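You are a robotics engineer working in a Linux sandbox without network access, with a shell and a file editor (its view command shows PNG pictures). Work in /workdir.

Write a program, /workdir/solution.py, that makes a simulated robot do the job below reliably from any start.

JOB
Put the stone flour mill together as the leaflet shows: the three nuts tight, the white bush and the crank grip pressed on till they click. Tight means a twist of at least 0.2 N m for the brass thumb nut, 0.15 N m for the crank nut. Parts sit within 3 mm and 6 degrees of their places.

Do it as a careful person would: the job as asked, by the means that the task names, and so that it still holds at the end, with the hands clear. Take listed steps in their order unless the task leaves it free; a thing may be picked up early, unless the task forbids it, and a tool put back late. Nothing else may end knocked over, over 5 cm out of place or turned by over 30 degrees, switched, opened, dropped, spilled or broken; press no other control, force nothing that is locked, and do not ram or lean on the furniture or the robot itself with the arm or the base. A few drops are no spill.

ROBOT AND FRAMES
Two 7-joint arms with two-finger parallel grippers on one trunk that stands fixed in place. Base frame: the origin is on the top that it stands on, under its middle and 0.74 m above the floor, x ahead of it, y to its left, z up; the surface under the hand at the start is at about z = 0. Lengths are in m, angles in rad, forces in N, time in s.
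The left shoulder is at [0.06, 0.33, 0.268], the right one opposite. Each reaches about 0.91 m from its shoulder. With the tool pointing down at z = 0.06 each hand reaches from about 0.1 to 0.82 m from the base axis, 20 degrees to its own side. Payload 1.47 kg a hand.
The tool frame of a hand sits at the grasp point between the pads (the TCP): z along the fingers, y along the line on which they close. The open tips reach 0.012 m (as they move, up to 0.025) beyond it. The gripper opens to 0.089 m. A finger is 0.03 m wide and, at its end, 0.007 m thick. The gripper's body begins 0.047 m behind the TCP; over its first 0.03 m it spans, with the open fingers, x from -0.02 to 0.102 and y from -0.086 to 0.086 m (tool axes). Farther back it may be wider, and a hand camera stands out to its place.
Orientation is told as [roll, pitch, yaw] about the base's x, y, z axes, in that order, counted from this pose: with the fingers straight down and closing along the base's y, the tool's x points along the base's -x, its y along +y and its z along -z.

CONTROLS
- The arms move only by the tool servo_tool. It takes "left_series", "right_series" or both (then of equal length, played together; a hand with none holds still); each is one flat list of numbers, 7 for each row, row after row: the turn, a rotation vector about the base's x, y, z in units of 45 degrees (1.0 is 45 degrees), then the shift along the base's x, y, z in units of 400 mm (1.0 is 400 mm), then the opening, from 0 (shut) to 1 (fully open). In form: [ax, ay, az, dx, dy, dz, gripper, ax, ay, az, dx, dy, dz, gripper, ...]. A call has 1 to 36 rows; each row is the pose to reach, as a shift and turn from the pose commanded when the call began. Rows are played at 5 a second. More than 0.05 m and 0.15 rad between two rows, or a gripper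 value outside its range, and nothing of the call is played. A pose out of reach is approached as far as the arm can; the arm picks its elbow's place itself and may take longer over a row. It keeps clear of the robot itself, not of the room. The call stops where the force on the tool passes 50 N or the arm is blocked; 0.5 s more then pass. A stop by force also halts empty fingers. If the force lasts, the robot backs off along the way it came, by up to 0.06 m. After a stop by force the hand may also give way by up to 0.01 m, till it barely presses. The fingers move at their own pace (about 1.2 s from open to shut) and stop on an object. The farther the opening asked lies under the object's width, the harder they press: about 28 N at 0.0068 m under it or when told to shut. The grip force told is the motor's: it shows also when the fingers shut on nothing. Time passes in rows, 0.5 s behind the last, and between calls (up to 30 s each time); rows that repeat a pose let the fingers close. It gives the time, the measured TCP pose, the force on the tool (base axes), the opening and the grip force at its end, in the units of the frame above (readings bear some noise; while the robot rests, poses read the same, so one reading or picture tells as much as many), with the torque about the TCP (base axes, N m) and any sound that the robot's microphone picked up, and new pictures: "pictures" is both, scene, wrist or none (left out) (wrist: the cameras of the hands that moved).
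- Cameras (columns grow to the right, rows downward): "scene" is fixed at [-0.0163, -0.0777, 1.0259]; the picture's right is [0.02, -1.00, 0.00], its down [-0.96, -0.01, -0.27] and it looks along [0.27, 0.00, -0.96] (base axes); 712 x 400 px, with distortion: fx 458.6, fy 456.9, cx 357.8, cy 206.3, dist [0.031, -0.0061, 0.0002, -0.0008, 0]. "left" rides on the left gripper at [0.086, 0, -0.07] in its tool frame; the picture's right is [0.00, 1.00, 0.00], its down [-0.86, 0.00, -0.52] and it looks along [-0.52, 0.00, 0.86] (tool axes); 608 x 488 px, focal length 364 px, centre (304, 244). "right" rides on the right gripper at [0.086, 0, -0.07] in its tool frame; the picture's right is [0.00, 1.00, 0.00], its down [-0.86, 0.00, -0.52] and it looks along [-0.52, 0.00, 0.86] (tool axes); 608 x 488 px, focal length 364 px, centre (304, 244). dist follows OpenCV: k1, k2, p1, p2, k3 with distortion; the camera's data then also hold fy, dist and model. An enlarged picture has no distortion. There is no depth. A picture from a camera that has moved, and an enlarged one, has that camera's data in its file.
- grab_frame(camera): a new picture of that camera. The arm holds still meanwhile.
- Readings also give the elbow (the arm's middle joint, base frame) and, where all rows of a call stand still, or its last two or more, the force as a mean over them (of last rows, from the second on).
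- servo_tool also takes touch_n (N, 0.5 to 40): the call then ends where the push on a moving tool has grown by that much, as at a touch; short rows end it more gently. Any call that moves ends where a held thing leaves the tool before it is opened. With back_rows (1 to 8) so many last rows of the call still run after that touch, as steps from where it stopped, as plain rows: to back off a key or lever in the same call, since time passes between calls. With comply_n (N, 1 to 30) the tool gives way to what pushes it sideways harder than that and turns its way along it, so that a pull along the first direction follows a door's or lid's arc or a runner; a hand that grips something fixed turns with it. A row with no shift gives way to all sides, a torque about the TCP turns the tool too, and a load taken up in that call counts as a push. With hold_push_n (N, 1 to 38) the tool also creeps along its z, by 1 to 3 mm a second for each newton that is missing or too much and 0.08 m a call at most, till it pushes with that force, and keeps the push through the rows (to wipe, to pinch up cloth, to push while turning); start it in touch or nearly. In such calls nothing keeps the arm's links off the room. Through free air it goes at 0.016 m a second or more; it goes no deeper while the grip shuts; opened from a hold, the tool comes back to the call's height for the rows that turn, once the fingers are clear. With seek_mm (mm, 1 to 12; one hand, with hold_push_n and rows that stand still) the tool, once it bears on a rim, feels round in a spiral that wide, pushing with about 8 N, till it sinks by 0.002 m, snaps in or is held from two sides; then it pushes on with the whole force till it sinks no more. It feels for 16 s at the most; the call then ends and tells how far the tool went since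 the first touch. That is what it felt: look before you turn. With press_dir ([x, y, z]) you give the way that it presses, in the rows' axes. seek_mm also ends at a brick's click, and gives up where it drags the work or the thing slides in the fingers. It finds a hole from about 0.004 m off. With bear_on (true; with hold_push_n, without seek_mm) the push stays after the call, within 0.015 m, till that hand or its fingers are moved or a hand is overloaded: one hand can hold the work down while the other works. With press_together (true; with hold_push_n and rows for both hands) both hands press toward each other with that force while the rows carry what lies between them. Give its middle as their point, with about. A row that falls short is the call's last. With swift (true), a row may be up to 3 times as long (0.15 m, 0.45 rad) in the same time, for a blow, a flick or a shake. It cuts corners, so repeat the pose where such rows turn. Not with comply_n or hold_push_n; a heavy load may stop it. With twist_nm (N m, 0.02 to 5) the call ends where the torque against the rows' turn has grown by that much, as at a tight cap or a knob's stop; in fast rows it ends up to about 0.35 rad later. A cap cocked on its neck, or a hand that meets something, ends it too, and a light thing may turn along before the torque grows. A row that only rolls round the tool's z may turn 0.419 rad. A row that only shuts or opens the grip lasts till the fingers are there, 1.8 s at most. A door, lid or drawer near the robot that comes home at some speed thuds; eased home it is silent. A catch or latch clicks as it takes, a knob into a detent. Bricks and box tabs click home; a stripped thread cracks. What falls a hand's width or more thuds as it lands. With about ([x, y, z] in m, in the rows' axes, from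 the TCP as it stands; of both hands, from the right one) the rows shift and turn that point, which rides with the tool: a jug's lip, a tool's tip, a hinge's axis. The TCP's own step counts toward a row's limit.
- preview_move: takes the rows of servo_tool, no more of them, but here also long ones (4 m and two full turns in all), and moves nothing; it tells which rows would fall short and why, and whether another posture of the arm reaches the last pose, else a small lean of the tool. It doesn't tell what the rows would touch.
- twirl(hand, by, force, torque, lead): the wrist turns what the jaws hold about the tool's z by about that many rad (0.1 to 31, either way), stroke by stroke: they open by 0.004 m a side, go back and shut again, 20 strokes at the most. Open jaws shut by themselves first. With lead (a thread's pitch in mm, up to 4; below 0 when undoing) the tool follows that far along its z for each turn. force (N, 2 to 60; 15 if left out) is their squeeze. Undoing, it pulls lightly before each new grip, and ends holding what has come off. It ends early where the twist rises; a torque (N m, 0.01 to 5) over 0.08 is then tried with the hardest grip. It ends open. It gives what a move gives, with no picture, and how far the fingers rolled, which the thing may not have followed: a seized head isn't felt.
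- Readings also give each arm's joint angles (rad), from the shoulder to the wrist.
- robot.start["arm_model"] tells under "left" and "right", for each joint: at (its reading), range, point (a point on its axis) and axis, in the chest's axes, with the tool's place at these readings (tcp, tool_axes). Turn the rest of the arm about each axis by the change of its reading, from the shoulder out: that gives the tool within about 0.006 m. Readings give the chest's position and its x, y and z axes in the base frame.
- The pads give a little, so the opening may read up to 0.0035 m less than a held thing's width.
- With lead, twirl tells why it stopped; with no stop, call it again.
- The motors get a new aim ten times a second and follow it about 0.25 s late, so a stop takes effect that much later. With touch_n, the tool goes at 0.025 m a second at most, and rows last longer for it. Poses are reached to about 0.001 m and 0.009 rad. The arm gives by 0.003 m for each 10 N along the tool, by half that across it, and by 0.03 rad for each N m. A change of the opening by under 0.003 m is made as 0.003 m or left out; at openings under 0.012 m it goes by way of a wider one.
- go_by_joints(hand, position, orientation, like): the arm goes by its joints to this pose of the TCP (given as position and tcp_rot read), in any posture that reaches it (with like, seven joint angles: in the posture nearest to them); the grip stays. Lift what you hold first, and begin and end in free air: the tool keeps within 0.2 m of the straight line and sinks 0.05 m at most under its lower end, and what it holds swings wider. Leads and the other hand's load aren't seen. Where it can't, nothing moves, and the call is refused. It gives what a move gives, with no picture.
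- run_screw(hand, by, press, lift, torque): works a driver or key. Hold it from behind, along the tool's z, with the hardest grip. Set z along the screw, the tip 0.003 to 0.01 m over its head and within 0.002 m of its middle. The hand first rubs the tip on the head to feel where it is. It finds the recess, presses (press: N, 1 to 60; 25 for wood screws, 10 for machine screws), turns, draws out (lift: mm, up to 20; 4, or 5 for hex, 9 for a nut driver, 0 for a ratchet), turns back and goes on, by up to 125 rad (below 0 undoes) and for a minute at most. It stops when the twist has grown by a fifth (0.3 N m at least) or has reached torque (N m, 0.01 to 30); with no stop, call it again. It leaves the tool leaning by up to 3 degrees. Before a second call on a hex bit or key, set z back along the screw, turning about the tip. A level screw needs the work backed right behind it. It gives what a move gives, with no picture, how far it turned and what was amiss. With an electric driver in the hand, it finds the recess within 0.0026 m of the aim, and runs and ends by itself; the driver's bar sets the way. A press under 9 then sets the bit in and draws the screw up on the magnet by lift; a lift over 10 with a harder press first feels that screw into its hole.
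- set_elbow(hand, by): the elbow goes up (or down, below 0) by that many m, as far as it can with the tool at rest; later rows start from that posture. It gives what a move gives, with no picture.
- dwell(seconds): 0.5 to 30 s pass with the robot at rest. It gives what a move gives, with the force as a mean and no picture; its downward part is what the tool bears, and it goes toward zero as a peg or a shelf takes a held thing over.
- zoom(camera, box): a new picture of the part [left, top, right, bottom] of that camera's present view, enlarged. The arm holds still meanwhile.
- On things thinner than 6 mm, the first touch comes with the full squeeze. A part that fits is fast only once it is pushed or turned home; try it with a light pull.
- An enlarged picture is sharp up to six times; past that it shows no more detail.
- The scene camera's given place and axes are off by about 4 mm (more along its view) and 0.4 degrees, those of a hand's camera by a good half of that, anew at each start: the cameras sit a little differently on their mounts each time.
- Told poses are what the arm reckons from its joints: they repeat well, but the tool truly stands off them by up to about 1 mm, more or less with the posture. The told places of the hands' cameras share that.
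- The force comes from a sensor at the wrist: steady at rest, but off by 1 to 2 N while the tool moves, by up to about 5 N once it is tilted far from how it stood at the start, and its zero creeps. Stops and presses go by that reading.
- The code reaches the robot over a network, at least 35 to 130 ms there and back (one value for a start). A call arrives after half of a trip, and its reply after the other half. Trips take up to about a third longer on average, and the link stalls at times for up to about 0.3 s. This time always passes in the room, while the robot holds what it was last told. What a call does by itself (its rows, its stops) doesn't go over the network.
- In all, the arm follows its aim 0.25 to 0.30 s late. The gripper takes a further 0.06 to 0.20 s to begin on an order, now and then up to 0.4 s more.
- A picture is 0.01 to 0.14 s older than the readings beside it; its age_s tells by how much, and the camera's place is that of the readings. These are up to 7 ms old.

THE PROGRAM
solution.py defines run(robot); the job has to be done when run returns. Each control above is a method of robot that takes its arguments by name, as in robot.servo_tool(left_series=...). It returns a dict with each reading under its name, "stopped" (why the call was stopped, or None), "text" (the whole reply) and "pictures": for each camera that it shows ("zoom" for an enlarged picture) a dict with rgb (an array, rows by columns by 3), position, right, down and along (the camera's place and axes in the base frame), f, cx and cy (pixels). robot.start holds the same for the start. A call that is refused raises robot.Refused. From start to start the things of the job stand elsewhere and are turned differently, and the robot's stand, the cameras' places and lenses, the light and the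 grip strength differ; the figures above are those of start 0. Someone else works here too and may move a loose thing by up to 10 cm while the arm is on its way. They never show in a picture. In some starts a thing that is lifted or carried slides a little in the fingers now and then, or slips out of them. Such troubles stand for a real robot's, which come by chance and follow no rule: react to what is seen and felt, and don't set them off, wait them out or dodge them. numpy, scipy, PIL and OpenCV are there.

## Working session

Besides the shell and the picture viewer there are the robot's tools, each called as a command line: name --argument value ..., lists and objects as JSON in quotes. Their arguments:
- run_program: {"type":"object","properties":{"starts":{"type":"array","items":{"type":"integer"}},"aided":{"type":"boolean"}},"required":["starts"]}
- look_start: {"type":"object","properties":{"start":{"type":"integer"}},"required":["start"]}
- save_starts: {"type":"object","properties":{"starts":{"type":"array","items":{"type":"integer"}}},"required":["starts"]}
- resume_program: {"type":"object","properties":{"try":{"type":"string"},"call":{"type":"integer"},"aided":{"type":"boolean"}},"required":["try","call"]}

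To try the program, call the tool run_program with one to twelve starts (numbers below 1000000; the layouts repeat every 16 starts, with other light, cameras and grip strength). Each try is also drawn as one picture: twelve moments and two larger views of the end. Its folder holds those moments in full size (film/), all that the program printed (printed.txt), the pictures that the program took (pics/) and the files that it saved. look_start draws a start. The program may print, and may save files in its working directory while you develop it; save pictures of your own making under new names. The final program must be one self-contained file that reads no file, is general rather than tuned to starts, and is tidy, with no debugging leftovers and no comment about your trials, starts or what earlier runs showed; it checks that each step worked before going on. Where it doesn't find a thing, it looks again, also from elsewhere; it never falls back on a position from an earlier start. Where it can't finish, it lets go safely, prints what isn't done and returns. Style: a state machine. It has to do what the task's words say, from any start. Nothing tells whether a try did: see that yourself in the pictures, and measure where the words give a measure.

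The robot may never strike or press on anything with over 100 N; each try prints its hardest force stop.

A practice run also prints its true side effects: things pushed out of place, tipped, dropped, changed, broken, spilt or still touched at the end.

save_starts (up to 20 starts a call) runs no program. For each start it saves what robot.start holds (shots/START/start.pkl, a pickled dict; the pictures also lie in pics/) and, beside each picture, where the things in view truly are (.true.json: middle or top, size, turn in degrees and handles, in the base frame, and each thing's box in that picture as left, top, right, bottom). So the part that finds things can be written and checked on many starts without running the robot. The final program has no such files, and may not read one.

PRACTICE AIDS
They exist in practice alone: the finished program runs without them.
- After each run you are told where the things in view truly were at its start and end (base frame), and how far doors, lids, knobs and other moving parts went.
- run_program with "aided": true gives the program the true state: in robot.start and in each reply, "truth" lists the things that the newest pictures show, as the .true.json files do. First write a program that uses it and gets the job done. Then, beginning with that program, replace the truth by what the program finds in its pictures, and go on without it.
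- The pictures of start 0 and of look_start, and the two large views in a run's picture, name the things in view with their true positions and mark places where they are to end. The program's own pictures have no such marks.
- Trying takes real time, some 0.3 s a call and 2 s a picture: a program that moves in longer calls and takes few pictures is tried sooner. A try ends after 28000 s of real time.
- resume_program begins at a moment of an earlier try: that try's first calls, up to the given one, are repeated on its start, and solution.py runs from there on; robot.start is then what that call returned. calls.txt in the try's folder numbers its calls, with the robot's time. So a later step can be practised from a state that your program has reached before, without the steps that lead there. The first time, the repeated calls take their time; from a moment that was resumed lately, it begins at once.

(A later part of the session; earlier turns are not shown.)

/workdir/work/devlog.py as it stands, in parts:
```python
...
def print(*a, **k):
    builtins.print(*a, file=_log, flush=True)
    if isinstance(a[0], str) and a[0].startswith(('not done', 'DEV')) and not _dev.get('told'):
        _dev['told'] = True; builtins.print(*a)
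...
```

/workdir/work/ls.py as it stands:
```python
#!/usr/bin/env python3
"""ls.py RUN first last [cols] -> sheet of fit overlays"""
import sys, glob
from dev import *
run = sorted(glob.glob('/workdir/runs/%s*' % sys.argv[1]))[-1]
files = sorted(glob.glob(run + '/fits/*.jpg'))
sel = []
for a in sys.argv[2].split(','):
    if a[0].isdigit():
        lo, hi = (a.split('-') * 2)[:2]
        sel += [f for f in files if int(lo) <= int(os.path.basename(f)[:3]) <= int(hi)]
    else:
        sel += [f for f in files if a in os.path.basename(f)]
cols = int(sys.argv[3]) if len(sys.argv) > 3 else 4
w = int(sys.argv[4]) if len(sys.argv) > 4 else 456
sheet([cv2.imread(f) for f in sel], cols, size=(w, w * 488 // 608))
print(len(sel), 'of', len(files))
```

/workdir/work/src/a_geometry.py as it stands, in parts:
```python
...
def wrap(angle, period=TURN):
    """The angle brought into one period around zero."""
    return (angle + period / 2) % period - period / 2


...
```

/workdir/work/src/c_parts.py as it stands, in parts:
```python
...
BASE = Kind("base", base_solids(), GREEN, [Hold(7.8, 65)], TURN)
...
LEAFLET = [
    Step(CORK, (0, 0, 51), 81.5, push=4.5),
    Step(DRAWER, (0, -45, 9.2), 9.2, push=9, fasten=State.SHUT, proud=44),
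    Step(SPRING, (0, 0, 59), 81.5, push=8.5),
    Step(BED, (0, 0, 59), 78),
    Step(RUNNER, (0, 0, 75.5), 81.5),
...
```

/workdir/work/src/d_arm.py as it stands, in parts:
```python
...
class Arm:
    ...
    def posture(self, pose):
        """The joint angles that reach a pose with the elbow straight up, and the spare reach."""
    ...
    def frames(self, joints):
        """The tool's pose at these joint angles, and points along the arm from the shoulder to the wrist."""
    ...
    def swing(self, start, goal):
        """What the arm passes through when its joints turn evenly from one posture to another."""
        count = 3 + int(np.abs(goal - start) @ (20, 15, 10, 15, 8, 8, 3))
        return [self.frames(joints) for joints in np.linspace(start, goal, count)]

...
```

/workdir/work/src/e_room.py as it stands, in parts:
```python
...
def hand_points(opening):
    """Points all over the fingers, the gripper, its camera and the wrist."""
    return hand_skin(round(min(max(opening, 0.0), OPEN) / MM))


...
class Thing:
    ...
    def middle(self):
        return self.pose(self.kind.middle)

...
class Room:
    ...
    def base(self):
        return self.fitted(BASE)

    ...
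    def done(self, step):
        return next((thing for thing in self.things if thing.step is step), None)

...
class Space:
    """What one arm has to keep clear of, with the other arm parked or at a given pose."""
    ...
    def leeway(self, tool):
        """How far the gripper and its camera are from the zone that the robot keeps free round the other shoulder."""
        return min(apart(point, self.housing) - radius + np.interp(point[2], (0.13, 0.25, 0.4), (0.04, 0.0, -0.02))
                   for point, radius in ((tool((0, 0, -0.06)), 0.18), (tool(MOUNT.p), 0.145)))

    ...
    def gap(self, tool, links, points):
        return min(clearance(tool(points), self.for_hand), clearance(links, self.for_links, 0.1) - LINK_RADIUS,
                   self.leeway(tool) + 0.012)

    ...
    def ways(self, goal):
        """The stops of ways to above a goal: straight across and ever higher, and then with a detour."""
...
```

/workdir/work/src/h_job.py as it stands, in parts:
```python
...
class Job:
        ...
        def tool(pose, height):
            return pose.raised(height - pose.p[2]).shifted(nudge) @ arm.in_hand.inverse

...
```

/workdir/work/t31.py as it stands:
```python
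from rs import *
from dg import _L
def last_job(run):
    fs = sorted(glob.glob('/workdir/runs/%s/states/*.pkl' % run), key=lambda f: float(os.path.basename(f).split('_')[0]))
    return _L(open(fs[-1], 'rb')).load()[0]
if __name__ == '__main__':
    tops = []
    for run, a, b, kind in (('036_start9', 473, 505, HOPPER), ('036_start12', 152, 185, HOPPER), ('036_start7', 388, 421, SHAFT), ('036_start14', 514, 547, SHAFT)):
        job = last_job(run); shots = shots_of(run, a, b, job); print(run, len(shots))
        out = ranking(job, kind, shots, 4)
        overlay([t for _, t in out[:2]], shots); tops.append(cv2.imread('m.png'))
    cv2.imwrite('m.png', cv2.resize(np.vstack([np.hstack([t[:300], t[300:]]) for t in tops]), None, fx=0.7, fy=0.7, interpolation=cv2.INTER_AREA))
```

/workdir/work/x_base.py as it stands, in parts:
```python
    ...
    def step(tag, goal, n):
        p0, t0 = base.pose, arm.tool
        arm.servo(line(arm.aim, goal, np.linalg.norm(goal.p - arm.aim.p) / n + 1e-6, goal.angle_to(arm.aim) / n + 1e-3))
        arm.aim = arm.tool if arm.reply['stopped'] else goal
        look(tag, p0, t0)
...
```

```bash
cd /workdir/work; cat why.py; cat > tp.py <<'EOF'
"""top-down plot of the room as the job knows it"""
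from t31 import *
def plot(job, centre, half=0.25, size=520, mark=(), tag=''):
    im = np.full((size, size, 3), 255, np.uint8); k = size / 2 / half
    px = lambda p: (int(size / 2 - k * (p[1] - centre[1])), int(size / 2 - k * (p[0] - centre[0])))
    def col(c, colour, fill=False):
        x, y, co, s, a, b, r, top = c
        pts = [(x + co * u - s * v + r * math.cos(t), y + s * u + co * v + r * math.sin(t)) for u in (-a, a) for v in (-b, b) for t in np.arange(0, 6.3, 0.3)]
        h = cv2.convexHull(np.int32([px(p) for p in pts]))
        cv2.fillPoly(im, [h], colour) if fill else cv2.polylines(im, [h], True, colour, 1)
    for p in job.room.floor: cv2.circle(im, px(p), 1, (150, 220, 150), -1)
    for c in [*job.room.fixed, *map(foot_of, job.arms)]: col(c, (max(0, 220 - int(c[7] * 700)),) * 3, True)
    for t in job.room.things:
        for c in t.columns: col(c, (0, 0, 255) if t in mark else (255, 0, 0) if t.step or t.kind is BASE else (0, 140, 0))
        if not t.step: cv2.putText(im, t.kind.name[:6], px(t.middle), 0, 0.4, (0, 0, 0), 1)
    cv2.putText(im, tag, (4, 18), 0, 0.6, (0, 0, 200), 2)
    return im
if __name__ == '__main__':
    ims = []
    for run in sys.argv[1:]:
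        job = last_job(run); step = next(s for s in LEAFLET if not job.room.done(s))
        ts = [t for t in job.room.loose if t.kind is step.kind]
        print(run, step.kind.name, [(t.middle.round(3), round(t.pose.lean, 2), t.pose.R[:, 2].round(2)) for t in ts], 'missing', [k.name for k in job.room.missing])
        ims.append(plot(job, ts[-1].middle if ts else job.room.base.pose.p, mark=ts, tag=run[-3:]))
    while len(ims) % 3: ims.append(ims[0] * 0)
    cv2.imwrite('m.png', np.vstack([np.hstack(ims[i:i + 3]) for i in range(0, len(ims), 3)]))
EOF
python3 tp.py 039_start104 039_start105 039_start106 039_start107 039_start108 039_start109 039_start110 039_start112 039_start113
```

```text
from fake import *
def why(space, tool, points, rise=0.06):
    arm = space.arm; out = {}
    for tag, t in (('', tool), ('^', tool.raised(rise))):
        j, reach = arm.posture(t); w = t((0, 0, -WRIST))
        out['q5' + tag] = (2.75 - abs(j[4])) / 0.6; out['q7' + tag] = (2.75 - abs(j[6])) / 0.6; out['q6' + tag] = (j[5] - 0.05 - 0.3 * min(abs(j[4]), 1)) / 0.15; out['q4' + tag] = (3.15 - j[3]) / 0.1; out['reach' + tag] = (reach - 0.008) / 0.04
        for a in space.room.arms: out['wrist' + a.side[0] + tag] = (apart(w, a.shoulder) - 0.185) / 0.04
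    links = arm.frames(arm.posture(tool)[0])[1]
    out['table'] = (tool(points[points[:, 2] < -0.03])[:, 2].min() - 3 * MM) / 0.012
    for tag, pts, cols, r in (('hand', tool(points), space.for_hand, 0), ('links', links, space.for_links, LINK_RADIUS)):
        beside, above = gaps(pts, cols)
        gap = np.hypot(np.maximum(beside, 0), np.maximum(above, 0)) + np.minimum(np.maximum(beside, above), 0) - r
        i, k = np.unravel_index(gap.argmin(), gap.shape)
        out['%s(pt %s col %s top %.2f)' % (tag, (tool.inverse(pts[i]) / MM).round() if tag == 'hand' else pts[i].round(2), cols[k][:2].round(2), cols[k][7])] = (gap.min() - 3 * MM) / 0.012
    return ' '.join('%s=%.2f' % kv for kv in sorted(out.items(), key=lambda kv: kv[1])[:2])
039_start104 spring [(array([0.329, 0.059, 0.007]), 1.57, array([ 0.1 , -0.99, -0.  ]))] missing []
039_start105 pillar [(array([ 0.518, -0.094,  0.026]), 0.0, array([-0.,  0.,  1.])), (array([ 0.218, -0.029,  0.009]), 1.57, array([ 0.82, -0.57, -0.  ]))] missing []
039_start106 washer [(array([ 0.406, -0.022,  0.002]), 0.0, array([ 0., -0.,  1.]))] missing []
039_start107 spring [(array([0.275, 0.555, 0.007]), 0.0, array([-0.,  0.,  1.]))] missing []
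039_start108 shaft [(array([ 0.469, -0.012,  0.063]), 0.0, array([0., 0., 1.]))] missing []
039_start109 crank nut [(array([ 0.045, -0.015,  0.013]), 1.57, array([ 1.  ,  0.03, -0.  ]))] missing []
039_start110 brass nut [(array([ 0.403, -0.005,  0.008]), 0.0, array([0., 0., 1.]))] missing []
039_start112 brass nut [(array([-0.013, -0.089,  0.008]), 0.0, array([-0., -0.,  1.]))] missing []
039_start113 pillar [(array([0.503, 0.054, 0.009]), 1.57, array([-0.3 , -0.95, -0.  ]))] missing []
```

View /workdir/work/m.png

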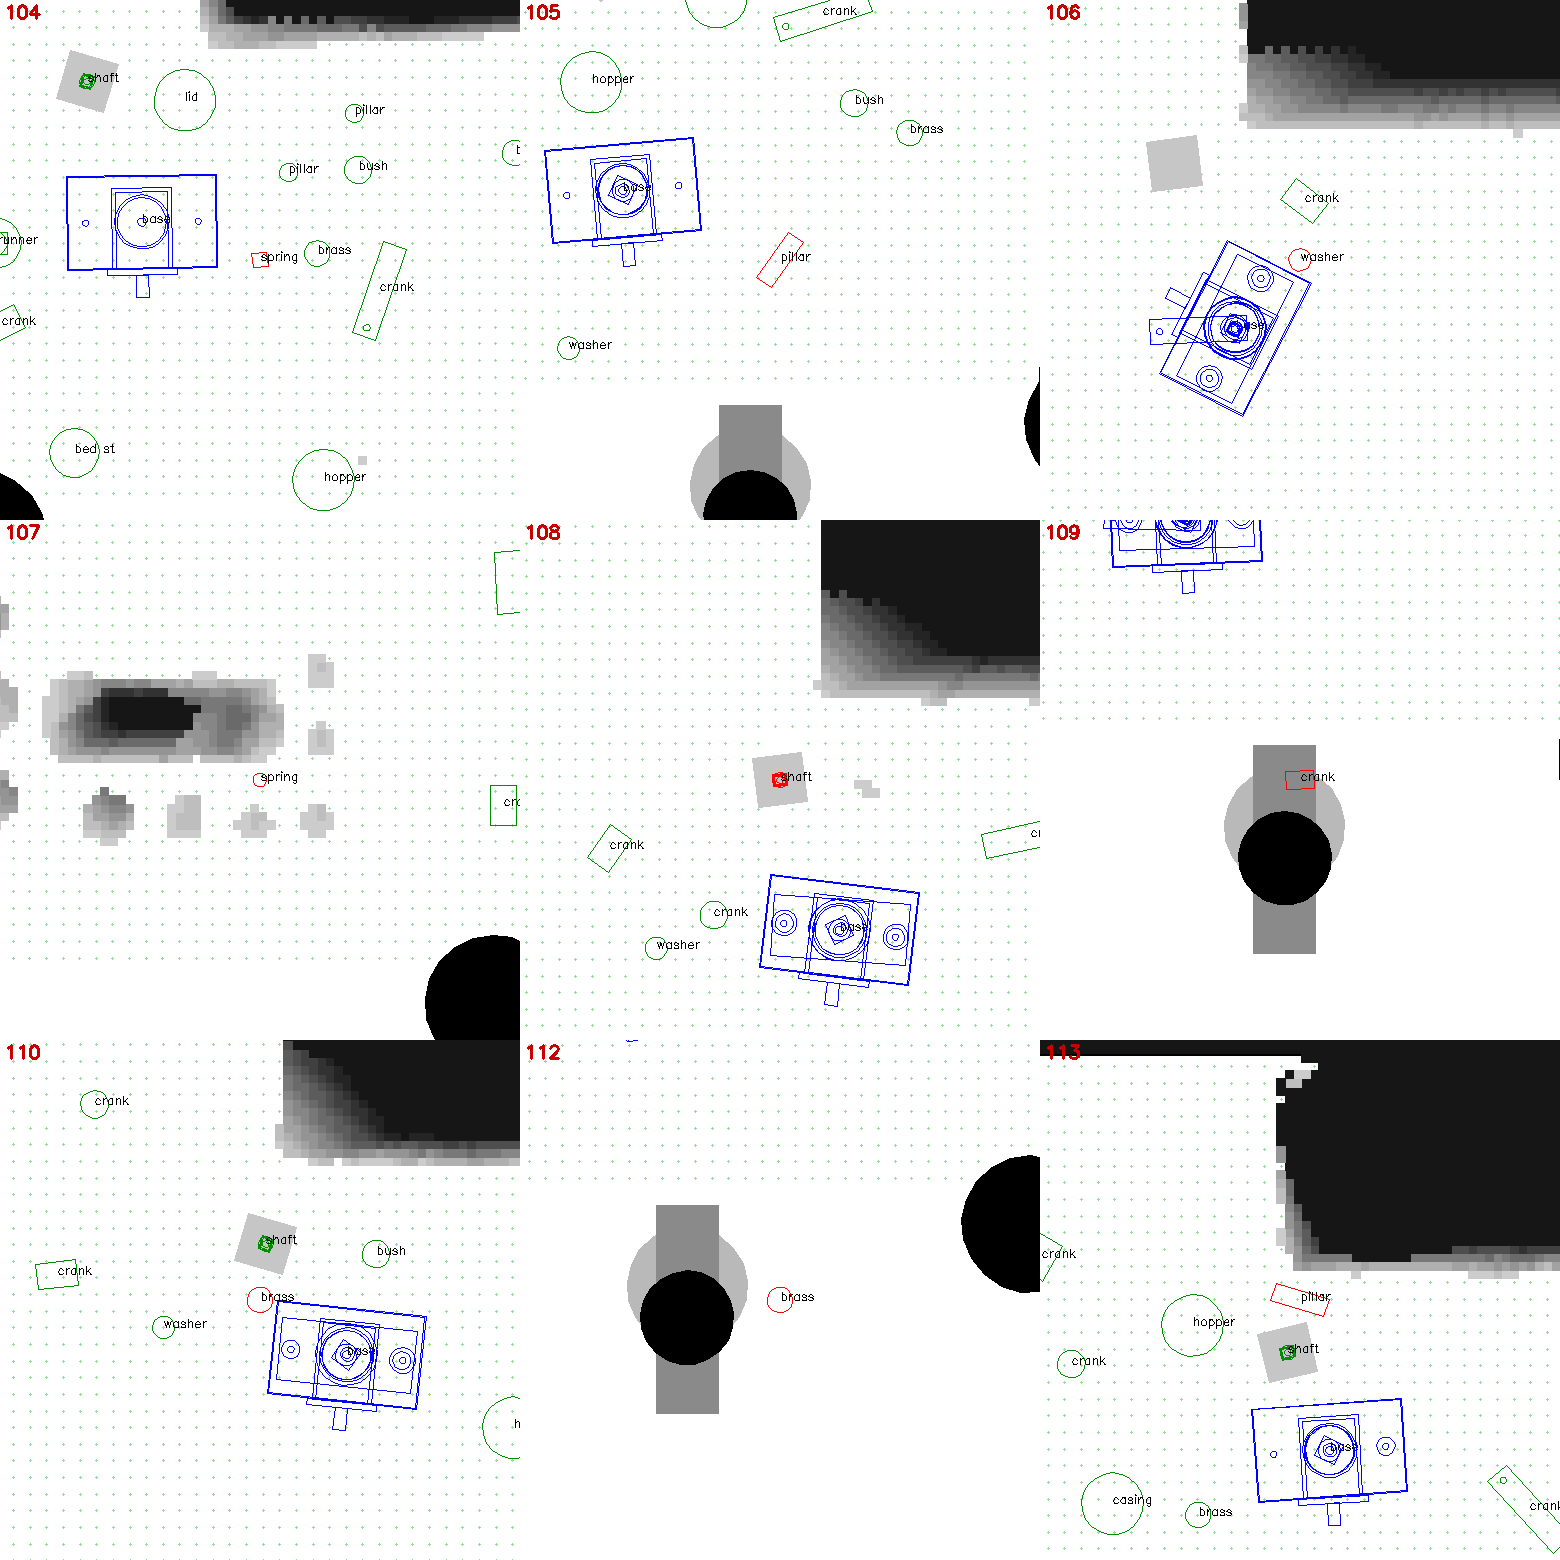

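```bash
cd /workdir/work; cat > t60.py <<'EOF'
from tp import *
job = last_job('039_start105'); arm = job.arms[1]
print(arm.tool.p, arm.joints, arm.posture(arm.tool)[0], 'lean', math.pi - arm.tool.lean, arm.opening, arm.width)
sp = Space(job.room, arm, (None,), job.arms[0].aim); pts = hand_points(max(arm.width, arm.opening))
print('here gap', sp.gap(*arm.frames(arm.joints), pts), 'leeway', sp.leeway(arm.tool), why(sp, arm.tool, pts))
plain = arm.posture(arm.tool)[0]
for stops in list(sp.ways(arm.parking))[:40:3]:
    postures = [arm.posture(s)[0] for s in stops]; postures[0] = arm.joints + wrap(postures[0] - plain)
    out = []
    for a, b in zip(postures, postures[1:]):
        fr = arm.swing(a, b); g = [(min(sp.gap(t, l, pts), t(pts)[:, 2].min() - 0.02), i, round(sp.leeway(t), 3)) for i, (t, l) in enumerate(fr)]
        out.append((np.round(min(g), 3), len(fr)))
    print([s.p.round(2) for s in stops], postures[0].round(1), out)
EOF
python3 t60.py; ./lg 039_start104 174 365 150 | grep -v "^ cpu" | head -150
```

```text
[ 0.203 -0.02   0.072] [ 1.26   0.079  0.176  2.489 -0.668  0.99  -0.614] [ 1.436  0.076  0.     2.494 -0.655  0.983 -0.626] lean 0.6020007277201107 0.034 0.0339
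here gap 0.011446389369666576 leeway 0.18461566383693412 hand(pt [103. -17. -81.] col [-0.02  0.  ] top 0.12)=0.72 wristl=2.19
[array([ 0.2 , -0.02,  0.07]), array([ 0.08, -0.75,  0.35])] [ 1.3  0.1  0.2  2.5 -0.7  1.  -0.6] [(array([-0.004, 52.   ,  0.742]), 84)]
[array([ 0.2 , -0.02,  0.12]), array([ 0.08, -0.75,  0.35])] [ 1.3 -0.   0.2  2.5 -0.6  1.1 -0.7] [(array([-0.004, 55.   ,  0.771]), 81)]
[array([ 0.2 , -0.02,  0.18]), array([ 0.08, -0.75,  0.35])] [ 1.3 -0.2  0.2  2.4 -0.6  1.3 -0.8] [(array([-0.004, 46.   ,  0.702]), 77)]
[array([ 0.2 , -0.02,  0.24]), array([ 0.08, -0.75,  0.35])] [ 1.3 -0.2  0.2  2.3 -0.5  1.4 -0.9] [(array([-0.004, 49.   ,  0.734]), 75)]
[array([ 0.2 , -0.02,  0.3 ]), array([ 0.08, -0.75,  0.35])] [ 1.3 -0.3  0.2  2.2 -0.5  1.6 -0.9] [(array([0.002, 0.   , 0.138]), 75)]
[array([ 0.2 , -0.02,  0.36]), array([ 0.08, -0.75,  0.36])] [ 1.3 -0.3  0.2  2.  -0.5  1.7 -1. ] [(array([-0.006,  0.   ,  0.129]), 75)]
[array([ 0.2 , -0.02,  0.3 ]), array([ 0.05, -0.66,  0.3 ]), array([ 0.08, -0.75,  0.35])] [ 1.3 -0.3  0.2  2.2 -0.5  1.6 -0.9] [(array([-0.004, 60.   ,  0.767]), 74), (array([-0.003,  0.   ,  0.795]), 19)]
[array([ 0.2 , -0.02,  0.3 ]), array([ 0.18, -0.02,  0.3 ]), array([ 0.08, -0.75,  0.35])] [ 1.3 -0.3  0.2  2.2 -0.5  1.6 -0.9] [(array([0.002, 0.   , 0.138]), 21), (array([ 0.022, 38.   ,  0.65 ]), 69)]
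[array([ 0.2 , -0.02,  0.3 ]), array([ 0.29, -0.09,  0.3 ]), array([ 0.08, -0.75,  0.35])] [ 1.3 -0.3  0.2  2.2 -0.5  1.6 -0.9] [(array([0.002, 0.   , 0.138]), 26), (array([ 0.018, 30.   ,  0.641]), 64)]
[array([ 0.2 , -0.02,  0.3 ]), array([ 0.05, -0.78,  0.3 ]), array([ 0.08, -0.75,  0.35])] [ 1.3 -0.3  0.2  2.2 -0.5  1.6 -0.9] [(array([-0.004, 59.   ,  0.829]), 78), (array([-0.004,  0.   ,  0.915]), 7)]
[array([ 0.2 , -0.02,  0.3 ]), array([ 0.36, -0.2 ,  0.3 ]), array([ 0.08, -0.75,  0.35])] [ 1.3 -0.3  0.2  2.2 -0.5  1.6 -0.9] [(array([0.002, 0.   , 0.138]), 34), (array([ 0.012, 20.   ,  0.634]), 56)]
[array([ 0.2 , -0.02,  0.3 ]), array([ 0.22, -0.75,  0.3 ]), array([ 0.08, -0.75,  0.35])] [ 1.3 -0.3  0.2  2.2 -0.5  1.6 -0.9] [(array([-0.004, 50.   ,  0.735]), 70), (array([-0.004,  1.   ,  0.893]), 12)]
[array([ 0.2 , -0.02,  0.3 ]), array([ 0.39, -0.33,  0.3 ]), array([ 0.08, -0.75,  0.35])] [ 1.3 -0.3  0.2  2.2 -0.5  1.6 -0.9] [(array([0.002, 0.   , 0.138]), 42), (array([0.003, 9.   , 0.623]), 48)]
[array([ 0.2 , -0.02,  0.3 ]), array([ 0.05, -0.  ,  0.3 ]), array([ 0.08, -0.75,  0.35])] [ 1.3 -0.3  0.2  2.2 -0.5  1.6 -0.9] [(array([-0.032, 23.   ,  0.087]), 24), (array([-0.032,  0.   ,  0.087]), 77)]
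GRASP [call 174 t 320 real 469]
 fit 045 spring d [ 0.33 -0.39 -0. ] yaw -0. share 0.76 n 303
 fit 046 spring d [-0.33 0.01 0.56] yaw share 0.85 n 303
 width 14.1 F [ 0.7 0. -0.5] grip 28.1 off [-0.76 -0. 0.14]
 DROPPED spring near [280.05 130.77 79.32] lean 0.31
spring: could not bring it over the mill and measure both: dropped on purpose
RECOVER [call 182 t 331 real 482]
SEARCH [call 183 t 332 real 483]
spring: the spring is not where it was
SURVEY [call 183 t 332 real 483]
 errand spring left from [218.77 188.29 6.6 ] to [212.67 190.61 6.6 ] ease 1.12 w 14.0 lean 0.20 q7 0.1 -0.2
 fit 047 spring d [ 1.43 -0.42 -0. ] yaw 0. share 0.76 n 303
 fit 048 spring d [-0.42 0.87 0. ] yaw 145.3 share 0.76 n 303
 fit 049 spring d [-1.9 0.54 0. ] yaw 0. share 0.65 n 303
 fit 050 spring d [-0.54 0.12 -0. ] yaw -0. share 0.78 n 303
 errand spring right from [219.65 187.99 7.4 ] to SEAT ease 0.81 w 14.0 lean 0.00 q7 0.2 0.2
 fit 051 spring d [-1.82 2.05 0. ] yaw 0. share 0.43 n 315
GRASP [call 232 t 408 real 566]
 fit 052 spring d [-0.35 1.69 0. ] yaw -0. share 0.49 n 302
 fit 053 spring d [ 0.41 0.03 -0.27] yaw share 0.47 n 302
 width 16.3 F [ 0.2 0.2 -0.5] grip 28.3 off [ 1.07 -1.15 0.04]
ALIGN [call 236 t 414 real 574]
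 fit 054 spring d [ 0.35 -0.02 0.24] yaw share 0.45 n 302
 fit 055 base d [-0.68 0.27 -0. ] yaw -0.2 share 0.91 n 648
 fit 056 base d [-0.68 0.27 -0. ] yaw -0.2 share 0.91 n 648
INSERT [call 239 t 415 real 578]
 -- [ 0.57 0.48 26.68] F [0.3 0.5 0.3] stopped in row 21 
 -- [-0.03 0.09 26.69] F [0.5 0.5 0. ] stopped in row 6 ( 
 !! call 242 servo_tool {'stopped in row 3 (right hand)': 'it sank and bears again, or is held from two sides; the commanded pose is now the measured 
 -- [ -3.7 -8.6 -23.1] F [0. 0. 0.5] stopped in row 3 ( SEEK
 fit 057 spring d [ 0.53 -0.05 -0.63] yaw share 0.40 n 302
spring: it stuck 9 mm from its seat
 at [ 8.17 -2.91 131.08] seat [ 0. 0. 59.] F [ 0.3 0.2 -0.7]
ALIGN [call 244 t 434 real 607]
 fit 058 spring d [ 1.85 -0.02 -1.19] yaw share 0.59 n 303
 fit 059 base d [ 0.89 -0.4 -0. ] yaw 0. share 0.91 n 664
 fit 060 base d [ 0.89 -0.4 -0. ] yaw 0. share 0.91 n 664
INSERT [call 247 t 435 real 610]
 -- [-0.04 -0.36 26.84] F [-0.4 -0.5 0.3] stopped in row 20 
 -- [ 0.22 0.27 27.04] F [-0.3 -0.6 0.2] stopped in row 6 ( 
 !! call 250 servo_tool {'stopped in row 3 (right hand)': 'it sank and bears again, or is held from two sides; the commanded pose is now the measured 
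 -- [ -4.4 -4.9 -22.4] F [ 0.1 -0.1 -0.1] stopped in row 3 ( SEEK
 fit 061 spring d [ 0.46 -0.04 -0.5 ] yaw share 0.56 n 303
spring: it stuck 6 mm from its seat
 at [ 5.06 -4.38 130.76] seat [ 0. 0. 59.] F [ 0.2 0.3 -0.9]
ALIGN [call 252 t 450 real 629]
 fit 062 spring d [ 0.16 -0.04 0.28] yaw share 0.52 n 303
 fit 063 base d [-0. 0.09 -0. ] yaw 0. share 0.89 n 662
 fit 064 base d [-0. 0.09 -0. ] yaw 0. share 0.89 n 662
INSERT [call 255 t 451 real 632]
 -- [-0.04 -0.05 26.94] F [-0.4 -0.4 0. ] stopped in row 20 
 -- [ 0.18 0.27 27.04] F [-0.5 -0.5 -0.1] stopped in row 6 ( 
 !! call 258 servo_tool {'stopped in row 3 (right hand)': 'it sank and bears again, or is held from two sides; the commanded pose is now the measured 
 -- [ -4.7 -6.5 -22.3] F [0.2 0.3 0. ] stopped in row 3 ( SEEK
 fit 065 spring d [0.05 0.04 0.03] yaw share 0.55 n 303
spring: it stuck 8 mm from its seat
 at [ 6.05 -4.84 131.55] seat [ 0. 0. 59.] F [ 0.5 0.5 -1. ]
RECOVER [call 260 t 465 real 651]
SET_DOWN [call 261 t 466 real 652]
 fit 066 spring d [ 0.13 -0.05 0.19] yaw -0. share 0.50 n 303
 fit 067 spring d [-1.98 2.98 0. ] yaw 0. share 0.52 n 303
 errand spring right from [358.02 58.98 7.4 ] to SEAT ease 0.81 w 14.0 lean 0.00 q7 -1.2 -1.1
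 fit 068 spring d [-1.44 1.89 0. ] yaw 0. share 0.43 n 316
 fit 069 spring d [-1.85 2.33 -0. ] yaw 36.9 share 0.61 n 304
 fit 070 spring d [ 0.43 0.85 -0. ] yaw -5.6 share 0.37 n 231
 errand spring right from [356.6 62.16 6.6 ] to [302.49 36.45 6.6 ] ease 0.19 w 14.0 lean 0.00 q7 0.4 -1.6
 fit 071 spring d [-1.42 -2.62 0. ] yaw -2.6 share 0.57 n 313
 fit 072 spring d [ 0.02 -1.94 0. ] yaw -2.6 share 0.55 n 285
GRASP [call 277 t 490 real 683]
 fit 073 spring d [2.04 1.03 0. ] yaw -3.9 share 0.64 n 239
 fit 074 spring d [-0.38 0.01 0.68] yaw share 0.69 n 239
 width 12.9 F [ 0.3 0.8 -0.5] grip 28.1 off [ 2.07 -0.39 -0.08]
SET_DOWN [call 281 t 495 real 693]
 fit 075 spring d [-0.36 0.03 0.33] yaw share 0.56 n 238
 fit 076 spring d [-6.71 -0.15 5.3 ] yaw share 0.56 n 240
 fit 077 spring d [ 1.44 -0.52 0. ] yaw 2.8 share 0.58 n 315
 errand spring right from [297.44 39.48 6.6 ] to [296. 40. 0.] ease 0.29 w 14.0 lean 0.90 q7 2.6 -0.6
 fit 078 spring d [-0.5 0.58 -0. ] yaw 0. share 0.52 n 270
 fit 079 spring d [ 2.05 -0.53 0. ] yaw -23.3 share 0.43 n 231
 fit 080 spring d [-0.03 -0.48 -0. ] yaw -0. share 0.55 n 269
 fit 081 spring d [ 0.01 -0.08 -0. ] yaw 0. share 0.53 n 269
 errand spring right from [296.91 39.58 7.4 ] to SEAT ease 0.81 w 14.0 lean 0.00 q7 -1.1 -1.1
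 fit 082 spring d [-0.96 1.99 -0. ] yaw 0. share 0.48 n 316
GRASP [call 297 t 522 real 728]
 fit 083 spring d [-1.66 1.93 -0. ] yaw -0. share 0.66 n 246
 fit 084 spring d [ 0.08 -0.11 -0.03] yaw share 0.66 n 245
 width 12.9 F [ 0.5 0.8 -0.6] grip 27.8 off [ 3.03 -0.54 0.24]
ALIGN [call 301 t 528 real 735]
 fit 085 spring d [ 0.91 0.06 -0.8 ] yaw share 0.62 n 245
 fit 086 base d [-0.26 -0.47 0. ] yaw -0.1 share 0.76 n 608
 fit 087 base d [-0.26 -0.47 0. ] yaw -0.1 share 0.76 n 608
INSERT [call 305 t 531 real 740]
 -- [ 0.24 0.3 27.2 ] F [0.2 0.4 0.6] stopped in row 21 
 -- [ 0.2 0.47 27.2 ] F [0.3 0.8 0.2] stopped in row 7 ( 
 -- [ 3.4 0.8 -0.3] F [-2.2 2.7 7.4] None SEEK
 -- [ 4.16 -1.87 26.41] F [0.2 1. 0.4] stopped in row 5 ( 
 fit 088 spring d [ 1.05 -0.05 -1.25] yaw share 0.69 n 243
spring: it stuck 23 mm from its seat
 at [ 2.04 5.14 131.7 ] seat [ 0. 0. 59.] F [ 0.5 0.7 -0.4]
ALIGN [call 311 t 558 real 780]
 fit 089 spring d [ 1.06 -0.05 -1.25] yaw share 0.57 n 243
 fit 090 base d [-0.12 0.6 -0. ] yaw -0.2 share 0.80 n 555
 fit 091 base d [-0.12 0.6 -0. ] yaw -0.2 share 0.80 n 555
INSERT [call 314 t 560 real 784]
 -- [ 0.46 -0.8 26.9 ] F [0.5 1.2 0.4] stopped in row 21 
 -- [ 0.2 0.2 26.9] F [0.5 0.8 0.3] stopped in row 7 ( 
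 -- [ 3.9 -0.1 0. ] F [-1.2 2.8 7.1] None SEEK
 -- [ 4.05 -1.95 26.81] F [0.1 0.8 0.4] stopped in row 5 ( 
 fit 092 spring d [ 1.73 -0.13 -1.99] yaw share 0.70 n 241
spring: it stuck 23 mm from its seat
 at [ 3.58 4.45 131.38] seat [ 0. 0. 59.] F [ 0.7 0.8 -0.6]
ALIGN [call 320 t 588 real 823]
 fit 093 spring d [ 1.43 -0.01 -1.72] yaw share 0.63 n 243
 fit 094 base d [-0.16 0.16 0. ] yaw 0.1 share 0.79 n 586
 fit 095 base d [-0.16 0.16 0. ] yaw 0.1 share 0.79 n 586
INSERT [call 323 t 588 real 826]
 -- [ 0.72 -0.56 26.8 ] F [0.7 0.9 0. ] stopped in row 21 
 -- [-0.33 -0.31 26.78] F [0.4 0.4 0.5] stopped in row 6 ( 
 -- [ 3.4 0.7 -0.2] F [-0.5 2.9 5.7] None SEEK
 -- [ 3.45 -1.22 26.7 ] F [0.3 0. 0.1] stopped in row 6 ( 
 fit 096 spring d [ 1.24 -0.1 -1.56] yaw share 0.70 n 242
spring: it stuck 23 mm from its seat
 at [ 3.61 4.56 130.79] seat [ 0. 0. 59.] F [ 0.4 1. -0.6]
RECOVER [call 329 t 616 real 869]
SET_DOWN [call 330 t 617 real 870]
 fit 097 spring d [ 0.68 0.01 -0.98] yaw share 0.64 n 244
 fit 098 spring d [0.61 0.16 0. ] yaw 0. share 0.51 n 316
 errand spring right from [376.61 56.16 7.4 ] to SEAT ease 0.81 w 14.0 lean 0.00 q7 -1.5 -1.1
 fit 099 spring d [0.51 1.44 0. ] yaw -0. share 0.41 n 314
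 fit 100 spring d [ 4. -1.57 0. ] yaw 144.1 share 0.47 n 316
 fit 101 spring d [-0.55 0.11 -0. ] yaw 3.8 share 0.55 n 318
 errand spring right from [380.05 54.69 6.6 ] to [328.27 63.4 6.6 ] ease 0.48 w 14.0 lean 0.00 q7 1.4 -0.6
 fit 102 spring d [ 0.51 -0.11 0. ] yaw 1.2 share 0.56 n 193
 fit 103 spring d [-0.94 0.39 0. ] yaw 4.3 share 0.69 n 219
 errand spring right from [379.11 55.08 6.6 ] to [327.71 63.39 6.6 ] ease 0.72 w 14.0 lean 0.20 q7 1.1 2.1
 fit 104 spring d [ 1.06 -1.03 -0. ] yaw -5.2 share 0.83 n 87
 fit 105 spring d [ 2.62 -2.98 -0. ] yaw 0.7 share 0.69 n 64
GRASP [call 346 t 638 real 897]
 fit 106 spring d [0. 0. 0.] yaw 0. share 0.00 n 0
 fit 107 spring d [0.05 0.01 0.01] yaw share 0.01 n 252
 width 12.9 F [ 0.7 0.6 -0.6] grip 27.5 off [-0.25 0.16 0.69]
SET_DOWN [call 350 t 644 real 905]
 fit 108 spring d [-1.76 0.04 1.79] yaw share 0.75 n 251
 fit 109 spring d [0.33 1.47 0. ] yaw 0.3 share 0.70 n 304
 errand spring right from [328.33 57.47 6.6 ] to [328. 56. 0.] ease 0.04 w 14.0 lean 0.90 q7 -2.7 -0.7
 fit 110 spring d [2.01 0.51 0. ] yaw 0. share 0.46 n 270
 fit 111 spring d [ 0.39 1.39 -0. ] yaw -89.2 share 0.55 n 311
 fit 112 spring d [-0.12 -0.1 -0. ] yaw 5. share 0.59 n 311
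 fit 113 spring d [-0.96 -1.12 -0. ] yaw 8.5 share 0.55 n 231
GRASP [call 362 t 662 real 928]
```

```bash
cd /workdir/work; python3 ls.py 039_start104 45-53,67-74,77-83 6 300; cat src/c_parts.py
```

```text
24 of 113


# ---------------------------------------------------------------- the kit (sizes in mm)

SIXTH = TURN / 6
THREAD = 1 * MM
THROW = (72, 0)
ALL_ROUND = tuple(range(0, 360, 15))


class Hold:
    """Where the jaws can take an upright part: its width there, the place of their tips, their headings,
    and how much wider they open for it."""

    def __init__(self, width, tips, at=(0, 0), headings=ALL_ROUND, slack=16):
        self.width, self.spot, self.headings = width * MM, np.array([*at, tips]) * MM, np.radians(headings)
        self.opening = self.width + slack * MM


class Kind:
    """A sort of part: its shape upright on its foot, its colour against the table's (lightness, red and blue on a
    log scale, and how much they vary), its holds (the first is the one for fitting it), the turn after which
    it looks the same (none if it is round), and the other angles at which it can lie on the table."""

    def __init__(self, name, solids, colour, holds, period=0.0, leans=()):
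        self.name, self.solids, self.holds, self.period = name, solids, holds, period
        self.leans = np.radians([0, *leans])
        self.colour, self.gloss = np.array(colour[:3]), colour[3]
        self.low = np.min([solid.low for solid in solids], axis=0)
        self.high = np.max([solid.high for solid in solids], axis=0)
        self.middle, self.height = (self.low + self.high) / 2, self.high[2]
        self.corners = np.array(list(itertools.product(*zip(self.low, self.high))))

    def unlike(self, colour):
        """How far a colour is from the part's own. Gloss changes the strength of a hue, but hardly its sort."""
        lighter, redder, bluer = colour - self.colour
        strength, sort = math.hypot(*self.colour[1:]), math.atan2(self.colour[2], self.colour[1])
        shades = (0.025 + 0.1 * self.gloss * strength, 0.022 + 0.015 * strength, 0.2 * self.gloss)
        return np.linalg.norm(about_z(-sort) @ (redder, bluer, lighter) / shades)


def ring(outer, height, bevel, inner, lead_in):
    return Lathe([(inner, 0), (outer, 0), (outer, height - bevel), (outer - bevel, height),
                  (inner + lead_in, height), (inner, height - lead_in)])


def knob(radius, height):
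    return Lathe([(3.3, 1), (4.3, 0), (6.5, 0), (7.1, 0.6), (7.1, 4.8), (radius - 0.5, 4.8), (radius, 5.3),
                  (radius, height - 0.9), (radius - 0.9, height), (0, height), (0, 13), (3.3, 13)])


def base_solids():
    return [Prism([rectangle(-72, 72, -45, 45, 8)], 0, 46), Prism([rectangle(-71, 71, -44, 44, 7)], 46, 47),
            tube(0, 26.1, 47, 51, 1.2), tube(0, 3.9, 51, 81.5, 1.2),
            *(tube(0, 2.95, 47, 119.3, 1.0, (x, 0)) for x in (-54, 54)),
            Wire([(-29.8, -45.02, 7.7), (29.8, -45.02, 7.7), (29.8, -45.02, 39), (-29.8, -45.02, 39)])]


def drawer_solids():
    """The origin lies where the front plate meets the box."""
    return [Prism([rectangle(-28.6, 28.6, 0, 77.6), rectangle(-25.1, 25.1, 0.01, 73.8)], 0, 27.3),
            block(-25.1, 25.1, 0, 73.8, 0, 3.2), block(-33.6, 33.6, -5.8, 0, 0, 32.6),
            Prism([rectangle(-5.9, 5.9, -27.5, -5.8, 2)], 6, 25.3)]


def runner_solids():
    return [Lathe([(10.5, 0), (23.7, 0), (23.7, 19), (22.7, 20), (10.5, 20)]),
            Prism([arc(10.45), hexagon(12.3)], 10, 20), tube(4.2, 10.45, 0, 10),
            *(Wire(level(arc(2.9, at=at), 20)) for at in arc(14.4, 0, 300, count=6))]


def bridge_solids():
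    half = np.vstack([[(38, -10.9), (65.2, -12.5), (65.2, 12.5), (38, 10.9)], arc(29.8, 21.5, 158.5, count=24)])
    return [Prism([np.vstack([half, -half]), arc(16.5), arc(3.8, at=(54, 0)), arc(3.8, at=(-54, 0))], 0, 7.5)]


def crank_solids():
    outline = np.vstack([arc(11.9, 34.3, 325.7, count=40), arc(9, -132, 132, THROW, 34)])
    return [Prism([outline, hexagon(10.5)], 0, 7.7), tube(0, 3, 7.7, 25.3, 0.9, THROW)]


def shaft_solids():
    return [Prism([hexagon(11.5)], 1, 10), tube(0, 7, 10, 93.1), Prism([hexagon(10)], 93.1, 99.2),
            Prism([hexagon(8.4)], 100.5, 100.7), tube(0, 3, 100.7, 114.7, 1.0)]


def hopper_solids():
    return [Lathe([(12.5, 0), (15.5, 0), (15.5, 5), (18, 5), (29.6, 36), (29.6, 56), (27.6, 56), (26.6, 55),
                   (26.6, 36), (12.5, 5)])]


def lid_solids():
    return [Lathe([(9.4, 0), (26, 0), (26, 6), (29.7, 6), (29.7, 13.1), (28.9, 13.9), (10.3, 13.9), (9.4, 13)])]


def plug(bore, stem, step, flange, height):
    return Lathe([(bore, 0), (stem, 0), (stem, step), (flange, step), (flange, height - 0.85),
                  (flange - 0.85, height), (bore, height)])


def grip_solids():
    return [Lathe([(3.2, 0), (8.9, 0), (10.85, 1.9), (10.85, 19.2), (12.3, 28), (10.8, 35), (6.1, 37.5), (0, 37.5),
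                   (0, 20), (3.2, 20)])]


ACROSS, LENGTHWISE, SLANTING = (0, 180), (90, 270), (-35, 35, 145, 215)
GREEN, WOOD, BLACK, STEEL = (-0.4, -0.1, 0.01, 1), (-0.05, 0.19, -0.2, 1.3), (-0.7, 0, 0.01, 1.3), (-0.1, 0, 0, 1.6)
BASE = Kind("base", base_solids(), GREEN, [Hold(7.8, 65)], TURN)
CORK = Kind("cork pad", [ring(23.7, 8, 0.5, 4.25, 1)], (-0.24, 0.31, -0.32, 1), [Hold(47.2, 1.5)])
DRAWER = Kind("drawer", drawer_solids(), WOOD,
              [Hold(57.8, 6, (0, 22), LENGTHWISE), Hold(3.9, 10, (0, 75.7), ACROSS),
               *(Hold(3.7, 10, (x, 26), LENGTHWISE) for x in (-26.9, 26.9))], TURN, leans=(180,))
DRAWER_KNOB = Hold(12, 7, (0, -24), LENGTHWISE)
SPRING = Kind("spring", [Lathe([(4.9, 0), (6.6, 1.3), (6.6, 14.8), (4.9, 14.8)])], STEEL, [Hold(14, 3)], leans=(90,))
BED = Kind("bed stone", [ring(23.7, 16, 0.9, 7.9, 1)], (-0.35, 0.01, 0, 1), [Hold(48, 3)], leans=(90,))
RUNNER = Kind("runner stone", runner_solids(), (0.12, 0.11, -0.14, 1), [Hold(48, 4)], SIXTH, leans=(90, 180))
PILLAR = Kind("pillar", [ring(8.75, 53, 0.5, 3.5, 0.7)], BLACK, [Hold(18, 30)], leans=(90,))
CASING = Kind("casing", [ring(29.7, 53, 0.7, 26.7, 0.7)], (-0.35, 0, 0, 1.3), [Hold(59.6, 30)], leans=(90,))
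BRIDGE = Kind("bridge", bridge_solids(), GREEN, [Hold(59, 1.3, headings=ACROSS), Hold(59, 1.3, headings=SLANTING)],
              TURN / 2)
NUT = Kind("brass nut", [knob(12.35, 17)], (-0.1, 0.38, -0.55, 3), [Hold(25.4, 6)], leans=(43, 90, 180))
HOPPER = Kind("hopper", hopper_solids(), (-1.0, 0.52, -0.44, 2), [Hold(59.8, 37)], leans=(69.5, 180))
SHAFT = Kind("shaft", shaft_solids(), STEEL, [Hold(14, 80)], SIXTH, leans=(90,))
LID = Kind("lid", lid_solids(), WOOD, [Hold(59, 7)], leans=(180,))
BUSH = Kind("bush", [plug(7.3, 9, 7.5, 13.25, 15.9)], (0.32, 0.02, -0.01, 1), [Hold(26.8, 9)], leans=(60.5, 90, 180))
CRANK = Kind("crank", crank_solids(), GREEN,
             [Hold(13.8, 1.3, (29, 0), ACROSS), Hold(24, 1.3, headings=SLANTING), Hold(6, 11, THROW)], TURN, leans=(-168,))
PIN = Kind("crank's pin", CRANK.solids[-1:], STEEL, [])
TIP = Kind("shaft's tip", SHAFT.solids[-1:], STEEL, [])
WASHER = Kind("washer", [ring(10.7, 4.8, 0.4, 3.45, 0.6)], (0.2, 0.01, 0.01, 2), [Hold(21.6, 0.9)])
CRANK_NUT = Kind("crank nut", [knob(13.3, 17.2)], BLACK, [Hold(27.2, 6)], leans=(38.5, 90, 180))
GRIP = Kind("crank grip", grip_solids(), WOOD, [Hold(24.6, 20)], leans=(87.2,))
HOLDER = Kind("shaft in its holder", [Prism([rectangle(-24, 24, -24, 24, 2), rectangle(-8, 8, -8, 8)], 0, 31.5),
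                                      tube(0, 7, 31.5, 98), tube(0, 3, 98, 119.7)], WOOD, [], TURN / 4)


class State(enum.Enum):
    SURVEY = "look over the table and find the parts"
    CHOOSE = "work out what is to be done next"
    LOCATE = "look at a part from close by"
    SEARCH = "give up the place where a part was thought to be"
    GRASP = "pick it up"
    SET_DOWN = "put it on a free spot of the table"
    SHOVE = "push it out to where it can be picked up"
    DRAG = "drag the base toward a place where it can be worked on"
    ALIGN = "bring it over the mill and measure both"
    INSERT = "lower it to its seat"
    SLIDE = "start the drawer into its opening"
    CHECK = "let go and see that it sits"
    SHUT = "shut the drawer"
    TIGHTEN = "turn a nut tight"
    PRESS = "press the bush home"
    SQUEEZE = "squeeze the grip home"
    FINISH = "set the crank as the leaflet shows it"
    RECOVER = "get clear after trouble"
    LEAVE = "take the hands away and report"


class Step:
    """One part's fitting. Its seat lies in the frame of the part it ends on (the height in that of the base);
    it meets the part it slips over, or a peg on that, at the entry height, is set with so much push (N),
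    and may stand proud of its seat until it is made fast. A delicate one is never rubbed into its place."""

    def __init__(self, kind, at, entry, onto=BASE, over=None, peg=None, push=12.0, delicate=False,
                 fasten=None, proud=0.0, twist=0.0):
        self.kind, self.at, self.entry, self.proud = kind, np.array(at) * MM, entry * MM, proud * MM
        self.onto, self.over, self.peg = onto, over or onto, peg
        self.push, self.delicate, self.fasten, self.twist = push, delicate, fasten, twist
        self.period = SIXTH if kind is CRANK else kind.period


LEAFLET = [
    Step(CORK, (0, 0, 51), 81.5, push=4.5),
    Step(DRAWER, (0, -45, 9.2), 9.2, push=9, fasten=State.SHUT, proud=44),
    Step(SPRING, (0, 0, 59), 81.5, push=8.5),
    Step(BED, (0, 0, 59), 78),
    Step(RUNNER, (0, 0, 75.5), 81.5),
    Step(PILLAR, (54, 0, 47), 119),
    Step(PILLAR, (-54, 0, 47), 119),
    Step(CASING, (0, 0, 47), 95.5),
    Step(BRIDGE, (0, 0, 100), 119),
    Step(NUT, (54, 0, 107.5), 119, fasten=State.TIGHTEN, proud=6.5, twist=0.2),
    Step(NUT, (-54, 0, 107.5), 119, fasten=State.TIGHTEN, proud=6.5, twist=0.2),
    Step(HOPPER, (0, 0, 102.3), 107.5, BRIDGE),
    Step(SHAFT, (0, 0, 83.4), 95.5, RUNNER),
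    Step(LID, (0, 0, 152.3), 158.3, HOPPER),
    Step(BUSH, (0, 0, 158.3), 176.5, LID, SHAFT, fasten=State.PRESS, proud=1.2),
    Step(CRANK, (0, 0, 175.8), 183, SHAFT, push=5, delicate=True),
    Step(WASHER, (0, 0, 183.7), 198, SHAFT, peg=TIP, push=7, delicate=True),
    Step(CRANK_NUT, (0, 0, 188.4), 198, SHAFT, peg=TIP, push=9, fasten=State.TIGHTEN, proud=6, twist=0.15),
    Step(GRIP, (*THROW, 183.5), 201.1, CRANK, peg=PIN, push=2.5, delicate=True, fasten=State.SQUEEZE, proud=2),
]


def step_of(kind):
    return next(step for step in LEAFLET if step.kind is kind)
```

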